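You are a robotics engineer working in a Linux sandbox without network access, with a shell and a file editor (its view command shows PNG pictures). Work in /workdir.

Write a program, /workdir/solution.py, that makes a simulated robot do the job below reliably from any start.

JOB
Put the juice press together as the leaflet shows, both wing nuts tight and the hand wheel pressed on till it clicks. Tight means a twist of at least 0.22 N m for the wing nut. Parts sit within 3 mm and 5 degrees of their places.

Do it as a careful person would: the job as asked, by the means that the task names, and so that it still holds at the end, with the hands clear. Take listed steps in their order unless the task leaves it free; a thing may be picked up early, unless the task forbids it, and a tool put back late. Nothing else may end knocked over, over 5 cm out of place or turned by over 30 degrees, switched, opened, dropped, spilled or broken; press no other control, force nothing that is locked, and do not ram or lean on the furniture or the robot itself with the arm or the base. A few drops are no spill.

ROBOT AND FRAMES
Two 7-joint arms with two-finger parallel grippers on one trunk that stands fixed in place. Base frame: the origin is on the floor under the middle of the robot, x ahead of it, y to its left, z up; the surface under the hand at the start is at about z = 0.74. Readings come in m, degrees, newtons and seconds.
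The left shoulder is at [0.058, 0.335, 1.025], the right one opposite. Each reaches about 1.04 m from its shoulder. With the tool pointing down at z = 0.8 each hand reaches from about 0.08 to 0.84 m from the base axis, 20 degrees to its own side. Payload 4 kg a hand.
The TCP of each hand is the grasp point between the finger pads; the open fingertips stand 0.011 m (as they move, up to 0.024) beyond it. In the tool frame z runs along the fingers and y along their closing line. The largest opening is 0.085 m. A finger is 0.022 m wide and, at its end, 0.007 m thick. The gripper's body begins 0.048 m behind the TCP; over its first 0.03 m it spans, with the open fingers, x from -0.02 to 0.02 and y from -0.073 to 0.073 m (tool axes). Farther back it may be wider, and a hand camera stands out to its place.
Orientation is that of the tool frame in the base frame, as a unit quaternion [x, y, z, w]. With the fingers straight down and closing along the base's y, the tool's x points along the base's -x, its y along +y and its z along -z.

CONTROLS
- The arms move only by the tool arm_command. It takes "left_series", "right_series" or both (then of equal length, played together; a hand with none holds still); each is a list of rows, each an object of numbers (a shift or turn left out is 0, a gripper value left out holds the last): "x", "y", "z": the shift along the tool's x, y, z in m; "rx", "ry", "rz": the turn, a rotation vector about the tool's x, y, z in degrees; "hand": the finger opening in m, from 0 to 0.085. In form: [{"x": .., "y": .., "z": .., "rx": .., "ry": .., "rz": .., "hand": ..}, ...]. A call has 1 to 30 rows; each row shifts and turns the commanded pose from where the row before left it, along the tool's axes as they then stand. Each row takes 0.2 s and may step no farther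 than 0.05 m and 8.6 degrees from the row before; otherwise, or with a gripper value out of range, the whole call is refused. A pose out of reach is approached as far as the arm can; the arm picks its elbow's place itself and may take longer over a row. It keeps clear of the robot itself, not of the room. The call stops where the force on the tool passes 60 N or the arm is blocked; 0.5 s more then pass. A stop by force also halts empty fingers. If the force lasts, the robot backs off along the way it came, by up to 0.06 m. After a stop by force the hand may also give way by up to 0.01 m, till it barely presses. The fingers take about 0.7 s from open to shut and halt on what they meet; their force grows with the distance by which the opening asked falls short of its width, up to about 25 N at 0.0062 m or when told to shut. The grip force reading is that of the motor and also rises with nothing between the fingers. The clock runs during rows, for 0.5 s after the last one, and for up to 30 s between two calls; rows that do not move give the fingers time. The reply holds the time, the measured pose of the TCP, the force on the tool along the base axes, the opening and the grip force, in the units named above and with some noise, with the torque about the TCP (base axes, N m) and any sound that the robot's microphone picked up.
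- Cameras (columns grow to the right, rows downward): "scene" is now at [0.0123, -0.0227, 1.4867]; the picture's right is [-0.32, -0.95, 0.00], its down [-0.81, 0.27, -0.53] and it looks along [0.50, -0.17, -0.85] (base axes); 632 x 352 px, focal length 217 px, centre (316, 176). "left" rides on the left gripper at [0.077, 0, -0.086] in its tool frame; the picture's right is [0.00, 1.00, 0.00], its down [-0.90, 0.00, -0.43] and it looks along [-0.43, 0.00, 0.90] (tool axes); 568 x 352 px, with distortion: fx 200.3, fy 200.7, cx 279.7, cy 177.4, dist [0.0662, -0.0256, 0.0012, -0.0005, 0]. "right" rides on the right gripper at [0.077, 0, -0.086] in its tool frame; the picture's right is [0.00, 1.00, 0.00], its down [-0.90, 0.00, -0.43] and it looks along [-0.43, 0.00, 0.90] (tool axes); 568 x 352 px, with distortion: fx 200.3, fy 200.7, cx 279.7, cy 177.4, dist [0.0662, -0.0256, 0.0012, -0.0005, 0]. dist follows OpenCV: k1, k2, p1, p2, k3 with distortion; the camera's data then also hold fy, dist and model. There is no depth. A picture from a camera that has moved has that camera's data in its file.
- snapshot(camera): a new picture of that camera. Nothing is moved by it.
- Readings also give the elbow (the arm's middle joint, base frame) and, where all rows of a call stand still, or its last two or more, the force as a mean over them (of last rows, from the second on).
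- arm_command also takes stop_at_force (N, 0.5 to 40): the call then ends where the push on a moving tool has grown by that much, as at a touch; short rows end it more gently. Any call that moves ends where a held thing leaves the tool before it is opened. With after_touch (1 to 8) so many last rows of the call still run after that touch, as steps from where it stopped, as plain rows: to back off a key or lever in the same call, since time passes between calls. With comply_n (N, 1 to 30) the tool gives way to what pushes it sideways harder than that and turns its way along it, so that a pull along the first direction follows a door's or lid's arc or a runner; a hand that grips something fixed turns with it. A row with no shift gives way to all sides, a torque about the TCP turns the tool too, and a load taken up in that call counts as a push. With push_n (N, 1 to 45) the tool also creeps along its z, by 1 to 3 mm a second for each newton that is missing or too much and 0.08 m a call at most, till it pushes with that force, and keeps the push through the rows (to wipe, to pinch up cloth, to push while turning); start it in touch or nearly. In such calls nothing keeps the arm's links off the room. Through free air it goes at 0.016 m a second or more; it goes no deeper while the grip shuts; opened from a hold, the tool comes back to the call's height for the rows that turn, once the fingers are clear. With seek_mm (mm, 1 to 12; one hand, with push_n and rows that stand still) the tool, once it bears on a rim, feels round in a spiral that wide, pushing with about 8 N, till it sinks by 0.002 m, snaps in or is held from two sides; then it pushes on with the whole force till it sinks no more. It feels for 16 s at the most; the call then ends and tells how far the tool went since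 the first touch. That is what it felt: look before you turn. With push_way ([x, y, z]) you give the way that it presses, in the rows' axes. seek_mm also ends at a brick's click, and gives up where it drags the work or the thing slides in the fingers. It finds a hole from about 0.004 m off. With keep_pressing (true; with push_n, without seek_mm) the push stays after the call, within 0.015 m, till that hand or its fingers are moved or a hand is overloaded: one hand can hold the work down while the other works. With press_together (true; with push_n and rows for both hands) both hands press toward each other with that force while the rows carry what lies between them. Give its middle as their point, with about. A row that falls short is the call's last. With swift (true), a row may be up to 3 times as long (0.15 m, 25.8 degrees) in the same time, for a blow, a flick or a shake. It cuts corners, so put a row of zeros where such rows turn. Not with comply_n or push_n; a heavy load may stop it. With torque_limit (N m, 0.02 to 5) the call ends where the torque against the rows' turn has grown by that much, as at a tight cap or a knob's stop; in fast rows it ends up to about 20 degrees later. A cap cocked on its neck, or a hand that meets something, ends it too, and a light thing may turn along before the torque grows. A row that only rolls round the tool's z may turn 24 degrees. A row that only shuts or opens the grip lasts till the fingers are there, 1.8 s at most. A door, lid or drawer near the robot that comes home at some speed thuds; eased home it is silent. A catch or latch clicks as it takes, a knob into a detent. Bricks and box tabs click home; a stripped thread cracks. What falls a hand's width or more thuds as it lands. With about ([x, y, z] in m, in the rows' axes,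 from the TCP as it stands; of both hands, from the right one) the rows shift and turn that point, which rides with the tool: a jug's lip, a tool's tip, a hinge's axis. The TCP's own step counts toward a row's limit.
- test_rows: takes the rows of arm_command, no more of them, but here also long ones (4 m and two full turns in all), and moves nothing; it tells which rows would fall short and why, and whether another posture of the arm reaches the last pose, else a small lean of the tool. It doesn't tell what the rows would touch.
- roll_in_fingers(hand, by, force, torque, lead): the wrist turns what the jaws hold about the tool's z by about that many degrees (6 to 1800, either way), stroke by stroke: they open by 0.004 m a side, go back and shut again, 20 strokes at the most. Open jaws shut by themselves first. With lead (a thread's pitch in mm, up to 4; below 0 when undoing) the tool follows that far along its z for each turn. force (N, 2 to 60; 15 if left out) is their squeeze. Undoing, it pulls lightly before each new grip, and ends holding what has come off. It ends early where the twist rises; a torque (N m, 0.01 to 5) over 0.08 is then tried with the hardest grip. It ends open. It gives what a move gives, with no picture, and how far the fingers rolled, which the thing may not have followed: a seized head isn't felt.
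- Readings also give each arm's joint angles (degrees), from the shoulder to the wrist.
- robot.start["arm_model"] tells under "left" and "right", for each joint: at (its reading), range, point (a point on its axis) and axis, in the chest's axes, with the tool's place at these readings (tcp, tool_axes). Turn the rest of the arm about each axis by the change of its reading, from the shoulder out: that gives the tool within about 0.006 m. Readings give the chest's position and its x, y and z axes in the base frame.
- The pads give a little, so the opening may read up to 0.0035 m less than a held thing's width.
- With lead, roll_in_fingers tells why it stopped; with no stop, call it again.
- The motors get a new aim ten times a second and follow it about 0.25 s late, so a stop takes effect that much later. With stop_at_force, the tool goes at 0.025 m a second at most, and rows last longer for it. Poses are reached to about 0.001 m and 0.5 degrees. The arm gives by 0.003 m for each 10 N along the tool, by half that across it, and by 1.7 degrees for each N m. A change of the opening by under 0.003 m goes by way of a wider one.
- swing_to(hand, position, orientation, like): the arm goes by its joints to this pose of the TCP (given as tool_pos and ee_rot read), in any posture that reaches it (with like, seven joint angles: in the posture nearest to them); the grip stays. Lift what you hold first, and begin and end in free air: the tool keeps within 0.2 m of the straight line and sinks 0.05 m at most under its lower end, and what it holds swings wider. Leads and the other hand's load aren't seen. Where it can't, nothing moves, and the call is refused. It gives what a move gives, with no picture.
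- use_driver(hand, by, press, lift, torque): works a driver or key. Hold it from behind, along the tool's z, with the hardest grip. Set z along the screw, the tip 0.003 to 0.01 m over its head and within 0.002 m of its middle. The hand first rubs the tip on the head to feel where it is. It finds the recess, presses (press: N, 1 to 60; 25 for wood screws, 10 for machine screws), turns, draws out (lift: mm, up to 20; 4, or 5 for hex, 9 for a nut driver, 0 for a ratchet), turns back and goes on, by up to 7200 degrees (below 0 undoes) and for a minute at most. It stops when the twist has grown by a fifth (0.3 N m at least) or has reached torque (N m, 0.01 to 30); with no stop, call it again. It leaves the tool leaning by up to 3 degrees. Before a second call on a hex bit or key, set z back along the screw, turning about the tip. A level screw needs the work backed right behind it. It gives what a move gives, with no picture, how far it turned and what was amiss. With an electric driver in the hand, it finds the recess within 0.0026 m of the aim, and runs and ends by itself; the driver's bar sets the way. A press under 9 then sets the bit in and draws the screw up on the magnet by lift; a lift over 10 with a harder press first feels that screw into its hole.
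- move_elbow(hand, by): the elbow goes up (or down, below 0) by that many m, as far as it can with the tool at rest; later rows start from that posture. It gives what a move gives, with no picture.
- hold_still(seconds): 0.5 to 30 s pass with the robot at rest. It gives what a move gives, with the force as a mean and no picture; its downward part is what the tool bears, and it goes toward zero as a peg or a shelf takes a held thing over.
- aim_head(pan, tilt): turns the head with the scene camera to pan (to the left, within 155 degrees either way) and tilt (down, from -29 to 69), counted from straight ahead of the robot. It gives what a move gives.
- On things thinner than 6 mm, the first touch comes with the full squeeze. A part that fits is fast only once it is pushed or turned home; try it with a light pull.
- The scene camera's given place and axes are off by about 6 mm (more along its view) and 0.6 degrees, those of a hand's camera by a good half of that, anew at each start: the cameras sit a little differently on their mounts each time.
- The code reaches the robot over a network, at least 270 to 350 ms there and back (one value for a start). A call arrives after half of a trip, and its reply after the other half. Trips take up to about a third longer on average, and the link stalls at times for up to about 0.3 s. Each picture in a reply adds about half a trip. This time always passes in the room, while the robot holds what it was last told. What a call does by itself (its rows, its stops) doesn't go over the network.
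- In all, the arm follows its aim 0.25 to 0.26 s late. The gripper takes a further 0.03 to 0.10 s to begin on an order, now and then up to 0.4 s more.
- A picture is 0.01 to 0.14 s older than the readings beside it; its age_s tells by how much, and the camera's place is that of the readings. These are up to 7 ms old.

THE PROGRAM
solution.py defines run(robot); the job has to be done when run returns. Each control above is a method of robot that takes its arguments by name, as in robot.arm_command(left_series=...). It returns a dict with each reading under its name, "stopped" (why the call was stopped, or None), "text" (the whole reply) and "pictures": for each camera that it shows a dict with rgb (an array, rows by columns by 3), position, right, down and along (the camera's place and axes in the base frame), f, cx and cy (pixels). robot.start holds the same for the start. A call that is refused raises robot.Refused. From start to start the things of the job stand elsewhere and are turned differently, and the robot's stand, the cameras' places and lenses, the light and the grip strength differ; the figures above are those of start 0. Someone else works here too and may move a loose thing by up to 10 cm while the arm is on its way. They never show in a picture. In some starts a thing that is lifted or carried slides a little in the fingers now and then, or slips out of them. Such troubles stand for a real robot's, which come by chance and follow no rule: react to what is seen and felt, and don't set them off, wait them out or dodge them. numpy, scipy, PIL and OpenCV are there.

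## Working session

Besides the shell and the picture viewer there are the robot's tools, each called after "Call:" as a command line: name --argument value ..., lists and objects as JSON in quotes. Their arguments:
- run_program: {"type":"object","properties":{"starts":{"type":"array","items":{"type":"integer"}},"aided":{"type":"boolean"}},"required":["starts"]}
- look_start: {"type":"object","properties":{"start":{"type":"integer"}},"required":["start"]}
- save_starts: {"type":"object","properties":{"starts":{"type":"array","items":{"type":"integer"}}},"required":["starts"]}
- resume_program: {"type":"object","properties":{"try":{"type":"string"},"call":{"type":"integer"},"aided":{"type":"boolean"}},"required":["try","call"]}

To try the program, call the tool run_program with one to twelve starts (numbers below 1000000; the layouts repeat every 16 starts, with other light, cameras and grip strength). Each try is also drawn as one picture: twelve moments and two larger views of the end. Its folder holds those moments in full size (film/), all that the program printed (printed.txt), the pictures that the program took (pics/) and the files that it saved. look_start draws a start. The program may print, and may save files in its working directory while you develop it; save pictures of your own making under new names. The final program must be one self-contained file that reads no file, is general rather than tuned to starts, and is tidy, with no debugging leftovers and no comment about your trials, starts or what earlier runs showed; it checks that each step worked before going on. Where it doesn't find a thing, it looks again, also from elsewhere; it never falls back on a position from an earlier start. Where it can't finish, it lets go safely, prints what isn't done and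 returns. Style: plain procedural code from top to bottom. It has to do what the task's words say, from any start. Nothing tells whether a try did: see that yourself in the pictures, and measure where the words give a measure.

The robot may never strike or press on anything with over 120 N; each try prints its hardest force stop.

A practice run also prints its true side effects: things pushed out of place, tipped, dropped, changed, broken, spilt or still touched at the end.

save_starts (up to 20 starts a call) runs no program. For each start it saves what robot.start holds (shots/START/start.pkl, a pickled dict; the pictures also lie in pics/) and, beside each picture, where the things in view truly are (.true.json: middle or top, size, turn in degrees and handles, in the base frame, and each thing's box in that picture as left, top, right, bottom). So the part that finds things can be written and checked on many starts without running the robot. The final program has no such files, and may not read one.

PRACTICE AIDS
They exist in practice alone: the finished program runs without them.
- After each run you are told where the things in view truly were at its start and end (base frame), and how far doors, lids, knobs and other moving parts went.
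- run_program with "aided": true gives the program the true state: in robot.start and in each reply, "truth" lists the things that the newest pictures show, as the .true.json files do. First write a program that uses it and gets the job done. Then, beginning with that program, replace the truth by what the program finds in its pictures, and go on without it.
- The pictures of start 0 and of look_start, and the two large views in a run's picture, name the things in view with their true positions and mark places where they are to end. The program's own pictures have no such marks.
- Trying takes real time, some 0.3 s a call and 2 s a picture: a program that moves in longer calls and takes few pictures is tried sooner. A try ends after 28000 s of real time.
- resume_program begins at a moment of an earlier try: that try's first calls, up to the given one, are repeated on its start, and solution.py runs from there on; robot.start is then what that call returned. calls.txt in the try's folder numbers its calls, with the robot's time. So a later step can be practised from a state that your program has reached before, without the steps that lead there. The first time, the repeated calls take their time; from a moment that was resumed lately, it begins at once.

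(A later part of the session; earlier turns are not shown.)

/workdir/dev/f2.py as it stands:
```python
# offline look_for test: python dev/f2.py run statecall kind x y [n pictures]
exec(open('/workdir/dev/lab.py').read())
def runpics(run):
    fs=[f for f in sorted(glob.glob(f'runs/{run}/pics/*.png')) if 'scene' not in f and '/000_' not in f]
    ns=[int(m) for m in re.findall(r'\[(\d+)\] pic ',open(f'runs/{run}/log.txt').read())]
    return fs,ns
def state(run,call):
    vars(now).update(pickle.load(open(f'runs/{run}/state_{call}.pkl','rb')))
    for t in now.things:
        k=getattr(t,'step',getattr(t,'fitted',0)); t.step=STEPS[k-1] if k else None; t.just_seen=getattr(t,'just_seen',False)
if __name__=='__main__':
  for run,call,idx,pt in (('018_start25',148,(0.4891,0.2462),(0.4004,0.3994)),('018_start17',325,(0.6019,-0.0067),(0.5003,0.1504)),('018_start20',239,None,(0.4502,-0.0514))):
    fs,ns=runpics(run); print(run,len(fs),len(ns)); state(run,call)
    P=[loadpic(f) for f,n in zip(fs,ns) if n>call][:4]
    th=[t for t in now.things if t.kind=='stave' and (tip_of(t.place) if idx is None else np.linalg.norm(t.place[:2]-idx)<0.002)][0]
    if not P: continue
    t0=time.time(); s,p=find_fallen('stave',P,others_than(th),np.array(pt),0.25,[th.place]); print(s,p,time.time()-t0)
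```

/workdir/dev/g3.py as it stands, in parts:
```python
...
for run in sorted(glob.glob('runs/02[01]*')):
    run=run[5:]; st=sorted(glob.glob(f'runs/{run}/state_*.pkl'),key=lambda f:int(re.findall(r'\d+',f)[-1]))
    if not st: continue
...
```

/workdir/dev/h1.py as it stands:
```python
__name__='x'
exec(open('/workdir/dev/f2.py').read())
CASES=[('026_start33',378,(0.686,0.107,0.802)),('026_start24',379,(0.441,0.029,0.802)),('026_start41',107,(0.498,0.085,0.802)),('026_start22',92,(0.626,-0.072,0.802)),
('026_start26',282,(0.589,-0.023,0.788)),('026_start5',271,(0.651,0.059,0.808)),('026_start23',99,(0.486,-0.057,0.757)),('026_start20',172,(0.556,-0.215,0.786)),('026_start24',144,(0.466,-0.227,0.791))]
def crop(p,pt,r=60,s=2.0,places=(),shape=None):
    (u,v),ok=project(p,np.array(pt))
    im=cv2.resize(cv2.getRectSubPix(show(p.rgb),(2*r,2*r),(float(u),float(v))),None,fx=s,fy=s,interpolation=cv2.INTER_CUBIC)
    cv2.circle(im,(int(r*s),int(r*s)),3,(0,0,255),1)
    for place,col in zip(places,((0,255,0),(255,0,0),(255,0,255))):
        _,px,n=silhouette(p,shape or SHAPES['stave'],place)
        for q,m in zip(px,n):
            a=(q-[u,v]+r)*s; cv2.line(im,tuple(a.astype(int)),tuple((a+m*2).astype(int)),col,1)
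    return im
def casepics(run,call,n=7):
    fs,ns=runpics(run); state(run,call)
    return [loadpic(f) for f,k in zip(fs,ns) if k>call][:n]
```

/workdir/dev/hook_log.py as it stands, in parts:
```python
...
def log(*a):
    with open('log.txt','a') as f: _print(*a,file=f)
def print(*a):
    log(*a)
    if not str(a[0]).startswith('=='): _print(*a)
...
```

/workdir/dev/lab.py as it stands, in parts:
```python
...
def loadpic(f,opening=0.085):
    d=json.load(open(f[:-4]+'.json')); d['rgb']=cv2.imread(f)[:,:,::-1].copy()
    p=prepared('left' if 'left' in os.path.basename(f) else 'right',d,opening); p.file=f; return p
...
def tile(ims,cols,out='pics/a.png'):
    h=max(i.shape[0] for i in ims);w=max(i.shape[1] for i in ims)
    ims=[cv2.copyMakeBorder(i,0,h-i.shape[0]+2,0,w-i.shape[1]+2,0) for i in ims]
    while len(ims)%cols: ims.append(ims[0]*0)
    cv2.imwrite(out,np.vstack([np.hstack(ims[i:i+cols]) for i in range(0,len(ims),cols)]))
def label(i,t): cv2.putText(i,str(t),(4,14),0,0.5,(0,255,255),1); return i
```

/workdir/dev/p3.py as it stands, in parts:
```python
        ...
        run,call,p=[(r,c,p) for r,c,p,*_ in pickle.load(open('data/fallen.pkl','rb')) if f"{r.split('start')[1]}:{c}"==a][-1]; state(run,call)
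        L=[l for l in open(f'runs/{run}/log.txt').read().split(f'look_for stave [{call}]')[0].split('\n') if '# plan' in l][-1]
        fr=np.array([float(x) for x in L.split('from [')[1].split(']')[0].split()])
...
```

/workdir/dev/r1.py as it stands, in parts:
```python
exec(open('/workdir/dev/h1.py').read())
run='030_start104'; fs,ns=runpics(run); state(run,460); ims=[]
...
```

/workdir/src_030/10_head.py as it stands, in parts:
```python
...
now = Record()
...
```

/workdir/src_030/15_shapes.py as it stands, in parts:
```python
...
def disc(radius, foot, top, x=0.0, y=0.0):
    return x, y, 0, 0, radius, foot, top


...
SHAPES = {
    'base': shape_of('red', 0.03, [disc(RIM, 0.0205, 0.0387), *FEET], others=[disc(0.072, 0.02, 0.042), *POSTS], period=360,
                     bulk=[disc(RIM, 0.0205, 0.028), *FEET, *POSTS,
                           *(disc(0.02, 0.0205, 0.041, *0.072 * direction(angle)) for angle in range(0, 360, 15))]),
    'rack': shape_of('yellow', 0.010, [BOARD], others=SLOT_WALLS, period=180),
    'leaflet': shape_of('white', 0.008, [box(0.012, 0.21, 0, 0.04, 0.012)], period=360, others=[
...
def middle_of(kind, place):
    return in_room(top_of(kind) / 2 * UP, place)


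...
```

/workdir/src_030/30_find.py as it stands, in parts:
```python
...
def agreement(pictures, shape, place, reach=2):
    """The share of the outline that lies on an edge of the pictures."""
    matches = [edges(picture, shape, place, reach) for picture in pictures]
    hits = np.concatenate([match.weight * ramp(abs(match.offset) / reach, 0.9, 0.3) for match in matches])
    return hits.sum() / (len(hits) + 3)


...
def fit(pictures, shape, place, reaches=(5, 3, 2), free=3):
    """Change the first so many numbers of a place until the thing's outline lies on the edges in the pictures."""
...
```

Call:
run_program --starts '[104,106,101,103,109,110]' --aided true

```text
start 104: the program ran to its end; ended at 454 s after 181 calls; force stops 0; side effects: none; picture: runs/031_start104/film.png
truly, at the start (base frame, m): drain plate middle [0.328, -0.13, 0.755], turned 36.0 degrees; juice strainer middle [0.369, 0.114, 0.757], turned 19.0 degrees; oak stave middle [0.444, 0.19, 0.802], turned -89.0 degrees; oak stave middle [0.445, 0.15, 0.802], turned -89.0 degrees; oak stave middle [0.445, 0.11, 0.802], turned -89.0 degrees; oak stave middle [0.446, 0.07, 0.802], turned -89.0 degrees; oak stave middle [0.447, 0.03, 0.802], turned -89.0 degrees; oak stave middle [0.448, -0.01, 0.802], turned -89.0 degrees; oak stave middle [0.514, 0.191, 0.802], turned -89.0 degrees; oak stave middle [0.515, 0.151, 0.802], turned -89.0 degrees; oak stave middle [0.515, 0.111, 0.802], turned -89.0 degrees; oak stave middle [0.516, 0.071, 0.802], turned -89.0 degrees; oak stave middle [0.517, 0.031, 0.802], turned -89.0 degrees; oak stave middle [0.518, -0.009, 0.802], turned -89.0 degrees; basket hoop middle [0.321, -0.505, 0.749], turned 81.0 degrees; press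 head middle [0.582, -0.501, 0.798], turned 84.0 degrees
truly, at the end (base frame, m): drain plate middle [0.47, -0.21, 0.783], turned 22.0 degrees; juice strainer middle [0.369, 0.114, 0.757], turned 19.0 degrees; oak stave middle [0.532, -0.21, 0.818], turned -90.0 degrees; oak stave middle [0.445, 0.15, 0.802], turned -89.0 degrees; oak stave middle [0.445, 0.11, 0.802], turned -89.0 degrees; oak stave middle [0.446, 0.07, 0.802], turned -89.0 degrees; oak stave middle [0.408, -0.21, 0.818], turned -90.0 degrees; oak stave middle [0.447, -0.01, 0.802], turned -89.0 degrees; oak stave middle [0.47, -0.148, 0.818], turned 180.0 degrees; oak stave middle [0.514, 0.151, 0.802], turned -88.0 degrees; oak stave middle [0.515, 0.111, 0.802], turned -89.0 degrees; oak stave middle [0.516, 0.071, 0.802], turned -89.0 degrees; oak stave middle [0.517, 0.031, 0.802], turned -90.0 degrees; oak stave middle [0.47, -0.272, 0.818], turned 0.0 degrees; basket hoop middle [0.471, -0.21, 0.864], turned 173.0 degrees; press head middle [0.582, -0.501, 0.798], turned 84.0 degrees

start 106: the program ran to its end; ended at 460 s after 193 calls; force stops 0; side effects: none; picture: runs/031_start106/film.png
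truly, at the start (base frame, m): drain plate middle [0.41, 0.078, 0.755], turned 168.0 degrees; juice strainer middle [0.547, 0.245, 0.757], turned -12.0 degrees; oak stave middle [0.573, 0.124, 0.802], turned -77.0 degrees; oak stave middle [0.582, 0.085, 0.802], turned -77.0 degrees; oak stave middle [0.591, 0.046, 0.802], turned -77.0 degrees; oak stave middle [0.6, 0.007, 0.802], turned -77.0 degrees; oak stave middle [0.609, -0.032, 0.802], turned -77.0 degrees; oak stave middle [0.618, -0.071, 0.802], turned -77.0 degrees; oak stave middle [0.641, 0.139, 0.802], turned -77.0 degrees; oak stave middle [0.65, 0.101, 0.802], turned -77.0 degrees; oak stave middle [0.659, 0.062, 0.802], turned -77.0 degrees; oak stave middle [0.668, 0.023, 0.802], turned -77.0 degrees; oak stave middle [0.677, -0.016, 0.802], turned -77.0 degrees; oak stave middle [0.686, -0.055, 0.802], turned -77.0 degrees; basket hoop middle [0.438, -0.352, 0.749], turned -4.0 degrees; press head middle [0.662, -0.302, 0.798], turned 66.0 degrees
truly, at the end (base frame, m): drain plate middle [0.571, -0.21, 0.783], turned 126.0 degrees; juice strainer middle [0.547, 0.245, 0.757], turned -12.0 degrees; oak stave middle [0.573, 0.123, 0.802], turned -77.0 degrees; oak stave middle [0.582, 0.084, 0.802], turned -77.0 degrees; oak stave middle [0.632, -0.21, 0.818], turned -90.0 degrees; oak stave middle [0.508, -0.21, 0.818], turned -90.0 degrees; oak stave middle [0.608, -0.033, 0.802], turned -77.0 degrees; oak stave middle [0.57, -0.273, 0.818], turned 0.0 degrees; oak stave middle [0.641, 0.138, 0.802], turned -77.0 degrees; oak stave middle [0.65, 0.099, 0.802], turned -77.0 degrees; oak stave middle [0.659, 0.06, 0.802], turned -77.0 degrees; oak stave middle [0.668, 0.021, 0.802], turned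 -77.0 degrees; oak stave middle [0.677, -0.018, 0.802], turned -77.0 degrees; oak stave middle [0.57, -0.149, 0.818], turned 0.0 degrees; basket hoop middle [0.569, -0.212, 0.864], turned 4.0 degrees; press head middle [0.662, -0.302, 0.798], turned 66.0 degrees

start 101: the program ran to its end; ended at 420 s after 180 calls; force stops 0; side effects: none; picture: runs/031_start101/film.png
truly, at the start (base frame, m): drain plate middle [0.514, 0.016, 0.755], turned -146.0 degrees; juice strainer middle [0.408, -0.151, 0.757], turned 47.0 degrees; oak stave middle [0.654, 0.087, 0.802], turned -96.0 degrees; oak stave middle [0.65, 0.047, 0.802], turned -96.0 degrees; oak stave middle [0.645, 0.007, 0.802], turned -96.0 degrees; oak stave middle [0.641, -0.032, 0.802], turned -96.0 degrees; oak stave middle [0.636, -0.072, 0.802], turned -96.0 degrees; oak stave middle [0.632, -0.112, 0.802], turned -96.0 degrees; oak stave middle [0.724, 0.079, 0.802], turned -96.0 degrees; oak stave middle [0.719, 0.039, 0.802], turned -96.0 degrees; oak stave middle [0.715, 0.0, 0.802], turned -96.0 degrees; oak stave middle [0.71, -0.04, 0.802], turned -96.0 degrees; oak stave middle [0.706, -0.08, 0.802], turned -96.0 degrees; oak stave middle [0.701, -0.12, 0.802], turned -96.0 degrees; basket hoop middle [0.418, -0.484, 0.749], turned 102.0 degrees; press head middle [0.619, -0.561, 0.798], turned -70.0 degrees
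truly, at the end (base frame, m): drain plate middle [0.569, -0.258, 0.783], turned -160.0 degrees; juice strainer middle [0.408, -0.151, 0.757], turned 47.0 degrees; oak stave middle [0.653, 0.087, 0.802], turned -97.0 degrees; oak stave middle [0.648, 0.047, 0.802], turned -97.0 degrees; oak stave middle [0.643, 0.007, 0.802], turned -97.0 degrees; oak stave middle [0.631, -0.26, 0.818], turned -90.0 degrees; oak stave middle [0.508, -0.26, 0.818], turned -90.0 degrees; oak stave middle [0.57, -0.321, 0.818], turned 0.0 degrees; oak stave middle [0.722, 0.078, 0.802], turned -97.0 degrees; oak stave middle [0.718, 0.039, 0.802], turned -97.0 degrees; oak stave middle [0.713, -0.001, 0.802], turned -97.0 degrees; oak stave middle [0.708, -0.041, 0.802], turned -97.0 degrees; oak stave middle [0.703, -0.08, 0.802], turned -99.0 degrees; oak stave middle [0.57, -0.198, 0.818], turned 0.0 degrees; basket hoop middle [0.568, -0.258, 0.864], turned 142.0 degrees; press head middle [0.619, -0.561, 0.798], turned -70.0 degrees

start 103: the program ran to its end; ended at 428 s after 177 calls; force stops 0; side effects: none; picture: runs/031_start103/film.png
truly, at the start (base frame, m): drain plate middle [0.329, 0.086, 0.755], turned 97.0 degrees; juice strainer middle [0.346, -0.101, 0.757], turned 177.0 degrees; oak stave middle [0.446, 0.168, 0.802], turned -90.0 degrees; oak stave middle [0.446, 0.128, 0.802], turned -90.0 degrees; oak stave middle [0.446, 0.088, 0.802], turned -90.0 degrees; oak stave middle [0.446, 0.048, 0.802], turned -90.0 degrees; oak stave middle [0.446, 0.008, 0.802], turned -90.0 degrees; oak stave middle [0.445, -0.032, 0.802], turned -90.0 degrees; oak stave middle [0.516, 0.168, 0.802], turned -90.0 degrees; oak stave middle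 [0.516, 0.128, 0.802], turned -90.0 degrees; oak stave middle [0.516, 0.088, 0.802], turned -90.0 degrees; oak stave middle [0.516, 0.048, 0.802], turned -90.0 degrees; oak stave middle [0.516, 0.008, 0.802], turned -90.0 degrees; oak stave middle [0.515, -0.032, 0.802], turned -90.0 degrees; basket hoop middle [0.375, -0.382, 0.749], turned -43.0 degrees; press head middle [0.565, -0.613, 0.798], turned 1.0 degrees
truly, at the end (base frame, m): drain plate middle [0.47, -0.209, 0.783], turned 53.0 degrees; juice strainer middle [0.346, -0.101, 0.757], turned 177.0 degrees; oak stave middle [0.532, -0.209, 0.818], turned -90.0 degrees; oak stave middle [0.447, 0.128, 0.802], turned -90.0 degrees; oak stave middle [0.446, 0.088, 0.802], turned -90.0 degrees; oak stave middle [0.409, -0.209, 0.818], turned -90.0 degrees; oak stave middle [0.446, 0.008, 0.802], turned -90.0 degrees; oak stave middle [0.446, -0.032, 0.802], turned -90.0 degrees; oak stave middle [0.47, -0.147, 0.818], turned -180.0 degrees; oak stave middle [0.516, 0.128, 0.802], turned -89.0 degrees; oak stave middle [0.516, 0.088, 0.802], turned -90.0 degrees; oak stave middle [0.516, 0.048, 0.802], turned -90.0 degrees; oak stave middle [0.516, 0.008, 0.802], turned -90.0 degrees; oak stave middle [0.47, -0.271, 0.818], turned 0.0 degrees; basket hoop middle [0.472, -0.208, 0.864], turned -29.0 degrees; press head middle [0.565, -0.613, 0.798], turned 1.0 degrees

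start 109: the program ran to its end; ended at 436 s after 184 calls; force stops 0; side effects: none; picture: runs/031_start109/film.png
truly, at the start (base frame, m): drain plate middle [0.436, 0.092, 0.755], turned -106.0 degrees; juice strainer middle [0.371, -0.078, 0.757], turned -150.0 degrees; oak stave middle [0.555, 0.145, 0.802], turned -90.0 degrees; oak stave middle [0.555, 0.105, 0.802], turned -90.0 degrees; oak stave middle [0.555, 0.065, 0.802], turned -90.0 degrees; oak stave middle [0.555, 0.025, 0.802], turned -90.0 degrees; oak stave middle [0.555, -0.015, 0.802], turned -90.0 degrees; oak stave middle [0.555, -0.055, 0.802], turned -90.0 degrees; oak stave middle [0.625, 0.145, 0.802], turned -90.0 degrees; oak stave middle [0.625, 0.105, 0.802], turned -90.0 degrees; oak stave middle [0.625, 0.065, 0.802], turned -90.0 degrees; oak stave middle [0.625, 0.025, 0.802], turned -90.0 degrees; oak stave middle [0.625, -0.015, 0.802], turned -90.0 degrees; oak stave middle [0.625, -0.055, 0.802], turned -90.0 degrees; basket hoop middle [0.524, -0.491, 0.749], turned 148.0 degrees; press head middle [0.712, -0.675, 0.798], turned 97.0 degrees
truly, at the end (base frame, m): drain plate middle [0.57, -0.259, 0.783], turned -135.0 degrees; juice strainer middle [0.371, -0.078, 0.757], turned -150.0 degrees; oak stave middle [0.556, 0.145, 0.802], turned -90.0 degrees; oak stave middle [0.509, -0.26, 0.818], turned -90.0 degrees; oak stave middle [0.632, -0.26, 0.818], turned -90.0 degrees; oak stave middle [0.556, 0.025, 0.802], turned -90.0 degrees; oak stave middle [0.556, -0.015, 0.802], turned -90.0 degrees; oak stave middle [0.57, -0.322, 0.818], turned 0.0 degrees; oak stave middle [0.626, 0.144, 0.802], turned -90.0 degrees; oak stave middle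 [0.626, 0.104, 0.802], turned -90.0 degrees; oak stave middle [0.626, 0.064, 0.802], turned -90.0 degrees; oak stave middle [0.626, 0.024, 0.802], turned -90.0 degrees; oak stave middle [0.626, -0.015, 0.802], turned -91.0 degrees; oak stave middle [0.57, -0.198, 0.818], turned 0.0 degrees; basket hoop middle [0.572, -0.26, 0.864], turned -160.0 degrees; press head middle [0.712, -0.675, 0.798], turned 97.0 degrees

start 110: the program ran to its end; ended at 440 s after 187 calls; force stops 0; side effects: none; picture: runs/031_start110/film.png
truly, at the start (base frame, m): drain plate middle [0.359, 0.036, 0.755], turned -79.0 degrees; juice strainer middle [0.318, -0.172, 0.757], turned -175.0 degrees; oak stave middle [0.462, 0.239, 0.802], turned -87.0 degrees; oak stave middle [0.464, 0.199, 0.802], turned -87.0 degrees; oak stave middle [0.467, 0.159, 0.802], turned -87.0 degrees; oak stave middle [0.469, 0.119, 0.802], turned -87.0 degrees; oak stave middle [0.471, 0.079, 0.802], turned -87.0 degrees; oak stave middle [0.473, 0.039, 0.802], turned -87.0 degrees; oak stave middle [0.532, 0.243, 0.802], turned -87.0 degrees; oak stave middle [0.534, 0.203, 0.802], turned -87.0 degrees; oak stave middle [0.537, 0.163, 0.802], turned -87.0 degrees; oak stave middle [0.539, 0.123, 0.802], turned -87.0 degrees; oak stave middle [0.541, 0.083, 0.802], turned -87.0 degrees; oak stave middle [0.543, 0.043, 0.802], turned -87.0 degrees; basket hoop middle [0.371, -0.429, 0.749], turned 123.0 degrees; press head middle [0.597, -0.364, 0.798], turned -83.0 degrees
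truly, at the end (base frame, m): drain plate middle [0.469, -0.209, 0.783], turned -114.0 degrees; juice strainer middle [0.318, -0.172, 0.757], turned -175.0 degrees; oak stave middle [0.462, 0.239, 0.802], turned -87.0 degrees; oak stave middle [0.464, 0.199, 0.802], turned -87.0 degrees; oak stave middle [0.532, -0.21, 0.818], turned -90.0 degrees; oak stave middle [0.469, 0.119, 0.802], turned -87.0 degrees; oak stave middle [0.471, 0.079, 0.802], turned -87.0 degrees; oak stave middle [0.408, -0.21, 0.818], turned -90.0 degrees; oak stave middle [0.471, -0.148, 0.818], turned 180.0 degrees; oak stave middle [0.534, 0.203, 0.802], turned -86.0 degrees; oak stave middle [0.536, 0.163, 0.802], turned -87.0 degrees; oak stave middle [0.539, 0.123, 0.802], turned -87.0 degrees; oak stave middle [0.541, 0.083, 0.802], turned -86.0 degrees; oak stave middle [0.469, -0.271, 0.818], turned 0.0 degrees; basket hoop middle [0.47, -0.208, 0.864], turned -179.0 degrees; press head middle [0.597, -0.364, 0.798], turned -83.0 degrees
```

```bash
cd /workdir; export OMP_NUM_THREADS=1; cat > dev/r2.py <<'E'
exec(open('/workdir/dev/h1.py').read())
BASES={104:(0.47,-0.21),106:(0.57,-0.21),101:(0.57,-0.26),103:(0.47,-0.21),109:(0.57,-0.26),110:(0.47,-0.21)}
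ims=[]
for s in BASES:
    run=f'031_start{s}'; fs,ns=runpics(run)
    V=[l.split(' ',7) for l in open(f'runs/{run}/log.txt') if l.startswith('VIEW')]
    V=[l for l in open(f'runs/{run}/log.txt') if l.startswith('VIEW')]
    for kind,name in (('drain plate','drain plate'),('hoop','basket hoop')):
        vs=[l[len('VIEW '+kind)+1:].split(' ',5) for l in V if l.startswith('VIEW '+kind)]
        first=int(vs[0][0]); sc=max(k for k in (int(re.findall(r'state_(\d+)',f)[0]) for f in glob.glob(f'runs/{run}/state_*.pkl')) if k<first)
        state(run,sc); th=[t for t in now.things if t.kind==kind][0]
        T={}
        for v in vs:
            for n,c in json.loads(v[5]): T[n]=np.array(c)
        if s==104 and kind=='hoop': print(T.keys())
        true=(T[name][:2]-BASES[s])*1000 if name in T else None
        print(s,kind,'true',true,'base est err',(now.base.place[:2]-BASES[s])*1000)
        base=SHAPES['base']
        shape=Record(**dict(vars(base),others=base.others+([disc(0.0735,0.028,0.131)] if kind=='hoop' else [])))
        out=[]
        for v in vs:
            p=loadpic(fs[ns.index(int(v[0]))])
            a=fit([p],SHAPES[kind],th.place,(8,5,3,2),2); b=fit([p],shape,now.base.place,(3,2),2)
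            out.append(((a-th.place)[:2]*1000,(b-now.base.place)[:2]*1000,agreement([p],SHAPES[kind],a)))
            if s in(106,) and v[1]=='right' and v[2]!='0': ims.append(label(crop(p,middle_of(kind,a),150,1.2,[a],SHAPES[kind]),v[:5]))
        A=np.array([o[0] for o in out]); B=np.array([o[1] for o in out])
        f=lambda x:' '.join('(%4.1f %4.1f)'%tuple(r) for r in x)
        print('   part',f(A)); print('   rel ',f(A-B)); print('   agr',np.round([o[2] for o in out],2))
tile(ims,4)
E
python dev/r2.py
```

```text
104 drain plate true [0. 0.] base est err [ 0.2075 -0.1443]
   part (-0.1 -0.8) ( 0.5  0.1) ( 0.7 -0.7) ( 0.1 -0.9) ( 0.4 -0.1) ( 0.2 -0.4) ( 0.4 -0.2) ( 0.7 -0.5) ( 0.1 -0.5) ( 0.6  0.0)
   rel  ( 0.3 -0.5) ( 0.2  0.0) ( 0.5 -0.2) ( 0.2 -0.4) ( 0.2 -0.0) ( 0.2 -0.6) ( 0.5 -0.3) ( 0.4 -0.4) ( 0.2 -0.6) ( 0.5 -0.2)
   agr [0.98 0.98 0.98 0.97 0.97 0.97 0.97 0.97 0.97 0.97]
dict_keys(['drain plate', 'juice strainer', 'basket hoop', 'press head'])
104 hoop true [1. 0.] base est err [ 0.2075 -0.1443]
   part ( 0.4 -0.3) ( 1.4  0.2) ( 1.3 -0.5) ( 1.0 -0.2) ( 1.5  0.4) ( 0.9  0.1) ( 1.2  0.1) ( 1.1  0.3) ( 0.6  0.2) ( 1.2  0.3)
   rel  ( 0.4  0.0) ( 1.1  0.4) ( 0.9 -0.1) ( 0.8  0.1) ( 1.4  0.6) ( 1.7 -0.3) ( 1.3 -0.4) ( 0.8  0.3) ( 1.3 -0.0) ( 1.4 -0.4)
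   agr [0.69 0.71 0.69 0.6  0.61 0.68 0.67 0.68 0.65 0.64]
106 drain plate true [1. 0.] base est err [-0.5639 -1.1482]
   part ( 0.9  0.0) ( 1.4  0.3) ( 1.3 -0.3) ( 0.8 -0.1) ( 1.1  0.4) ( 0.9 -0.0) ( 2.0 -0.1) ( 1.1 -0.3) ( 1.3 -0.3) ( 1.7 -0.2)
   rel  ( 1.2 -0.2) ( 1.2  0.3) ( 1.5  0.0) ( 1.1 -0.2) ( 1.1  0.2) ( 1.4 -0.4) ( 1.8 -0.1) ( 1.2 -0.1) ( 1.5 -0.5) ( 1.7 -0.3)
   agr [0.98 0.98 0.98 0.97 0.97 0.98 0.98 0.97 0.97 0.97]
106 hoop true [-1. -2.] base est err [-0.5639 -1.1482]
   part (-1.6 -2.3) (-0.1 -2.2) (-1.1 -2.9) (-1.3 -2.1) (-0.9 -2.3) (-1.5 -2.2) (-0.7 -2.8) (-1.4 -2.8) (-1.2 -2.5) (-1.1 -2.2)
   rel  (-1.8 -2.4) (-0.4 -2.2) (-1.2 -3.1) (-1.3 -2.2) (-0.6 -2.6) (-1.0 -2.3) (-0.8 -2.9) (-1.4 -2.5) (-1.2 -2.1) (-1.0 -2.7)
   agr [0.6  0.61 0.62 0.53 0.51 0.58 0.59 0.68 0.55 0.58]
101 drain plate true [-1.  2.] base est err [-0.9819  0.6554]
   part (-1.2  1.5) (-1.2  1.8) (-0.8  1.5) (-1.0  1.4) (-0.9  1.8) (-1.5  0.9) (-0.9  1.5) (-1.0  1.3) (-1.3  1.1) (-1.2  2.0)
   rel  (-1.2  1.5) (-1.2  2.0) (-1.1  1.8) (-1.2  1.5) (-1.2  1.8) (-1.0  1.2) (-0.7  1.3) (-1.0  1.4) (-1.0  1.2) (-0.8  1.4)
   agr [0.98 0.98 0.98 0.97 0.97 0.95 0.92 0.97 0.95 0.92]
101 hoop true [-2.  2.] base est err [-0.9819  0.6554]
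   part (-1.4  1.7) (-1.6  1.7) (-1.4  1.5) (-1.5  1.6) (-1.5  1.9) (-1.2  1.3) (-1.3  1.9) (-1.6  1.8) (-1.8  1.6) (-1.6  2.2)
   rel  (-1.8  1.8) (-1.4  1.6) (-1.6  1.6) (-1.7  1.9) (-1.2  1.9) (-1.7  2.2) (-1.6  1.6) (-1.5  1.8) (-1.9  2.4) (-1.9  1.5)
   agr [0.69 0.66 0.68 0.58 0.58 0.64 0.65 0.65 0.68 0.66]
103 drain plate true [0. 1.] base est err [0.3353 0.6393]
   part (-0.5  0.1) ( 0.0  0.4) ( 0.1 -0.2) (-0.6  0.1) ( 0.1  0.8) (-0.3  0.1) ( 0.3  0.4) ( 0.1  0.1) (-0.2  0.1) ( 0.0  0.6)
   rel  (-0.1  0.3) (-0.1  0.7) ( 0.1  0.5) (-0.1  0.2) (-0.2  0.6) (-0.0  0.1) ( 0.3  0.4) ( 0.0  0.2) (-0.0  0.1) ( 0.3  0.2)
   agr [0.98 0.98 0.98 0.97 0.97 0.97 0.97 0.97 0.97 0.97]
103 hoop true [2. 2.] base est err [0.3353 0.6393]
   part ( 1.5  1.6) ( 2.2  1.9) ( 1.8  1.4) ( 0.9  1.6) ( 1.8  1.8) ( 1.4  1.9) ( 2.0  1.6) ( 1.7  1.8) ( 1.5  2.0) ( 1.6  1.9)
   rel  ( 1.4  2.1) ( 2.0  2.0) ( 1.6  1.4) ( 1.7  2.1) ( 2.3  2.0) ( 1.8  1.8) ( 2.0  1.5) ( 1.4  1.9) ( 2.0  1.9) ( 2.1  1.4)
   agr [0.71 0.71 0.69 0.6  0.6  0.63 0.64 0.67 0.56 0.6 ]
109 drain plate true [0. 1.] base est err [ 1.4156 -0.3069]
   part (-0.0  0.3) ( 0.4  1.1) ( 0.4  0.1) (-0.3  0.1) ( 0.3  0.7) ( 0.1  0.0) ( 0.7  0.3) ( 0.3  0.5) ( 0.3 -0.2) ( 0.6  0.2)
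   rel  ( 0.2  0.4) ( 0.2  0.8) ( 0.4  0.7) ( 0.2  0.3) ( 0.2  0.7) ( 0.5 -0.1) ( 0.7  0.1) ( 0.3  0.3) ( 0.4  0.1) ( 0.6  0.2)
   agr [0.98 0.98 0.98 0.97 0.97 0.97 0.97 0.97 0.97 0.97]
109 hoop true [2. 0.] base est err [ 1.4156 -0.3069]
   part ( 1.3 -0.2) ( 2.0  0.6) ( 2.1 -0.2) ( 1.5 -0.2) ( 1.7  0.4) ( 1.5  0.1) ( 1.8  0.0) ( 1.6 -0.0) ( 1.4 -0.2) ( 1.5 -0.2)
   rel  ( 1.1 -0.0) ( 1.6  0.4) ( 1.7 -0.2) ( 1.1  0.1) ( 1.6  0.5) ( 1.4  0.4) ( 1.8 -0.2) ( 1.4 -0.1) ( 1.5  0.1) ( 1.7 -0.2)
   agr [0.71 0.71 0.7  0.65 0.63 0.71 0.72 0.76 0.78 0.76]
110 drain plate true [-1.  1.] base est err [0.4585 0.6468]
   part (-0.6 -0.5) (-0.4  0.7) ( 0.0  0.3) (-0.4  0.0) (-0.8  0.6) (-0.9  0.2) (-0.4  0.7) (-0.5 -0.0) (-0.9  0.4) (-0.5  0.6)
   rel  (-0.5  0.3) (-0.6  0.7) (-0.3  0.6) (-0.4  0.3) (-0.6  0.6) (-0.6  0.2) (-0.4  0.6) (-0.5  0.4) (-0.5  0.3) (-0.4  0.5)
   agr [0.98 0.98 0.98 0.97 0.97 0.97 0.97 0.97 0.97 0.97]
110 hoop true [0. 2.] base est err [0.4585 0.6468]
   part (-0.3  1.3) ( 0.1  1.9) ( 0.2  1.5) (-0.1  1.2) (-0.2  2.1) (-0.4  1.8) (-0.1  1.9) (-0.2  1.4) (-0.3  1.9) ( 0.2  2.0)
   rel  (-0.7  1.7) (-0.0  1.8) (-0.1  1.4) (-0.6  1.9) (-0.1  2.0) (-0.0  1.3) ( 0.1  1.4) (-0.1  1.6) ( 0.4  1.5) ( 0.3  1.2)
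   agr [0.62 0.67 0.66 0.63 0.6  0.64 0.67 0.73 0.62 0.63]
```

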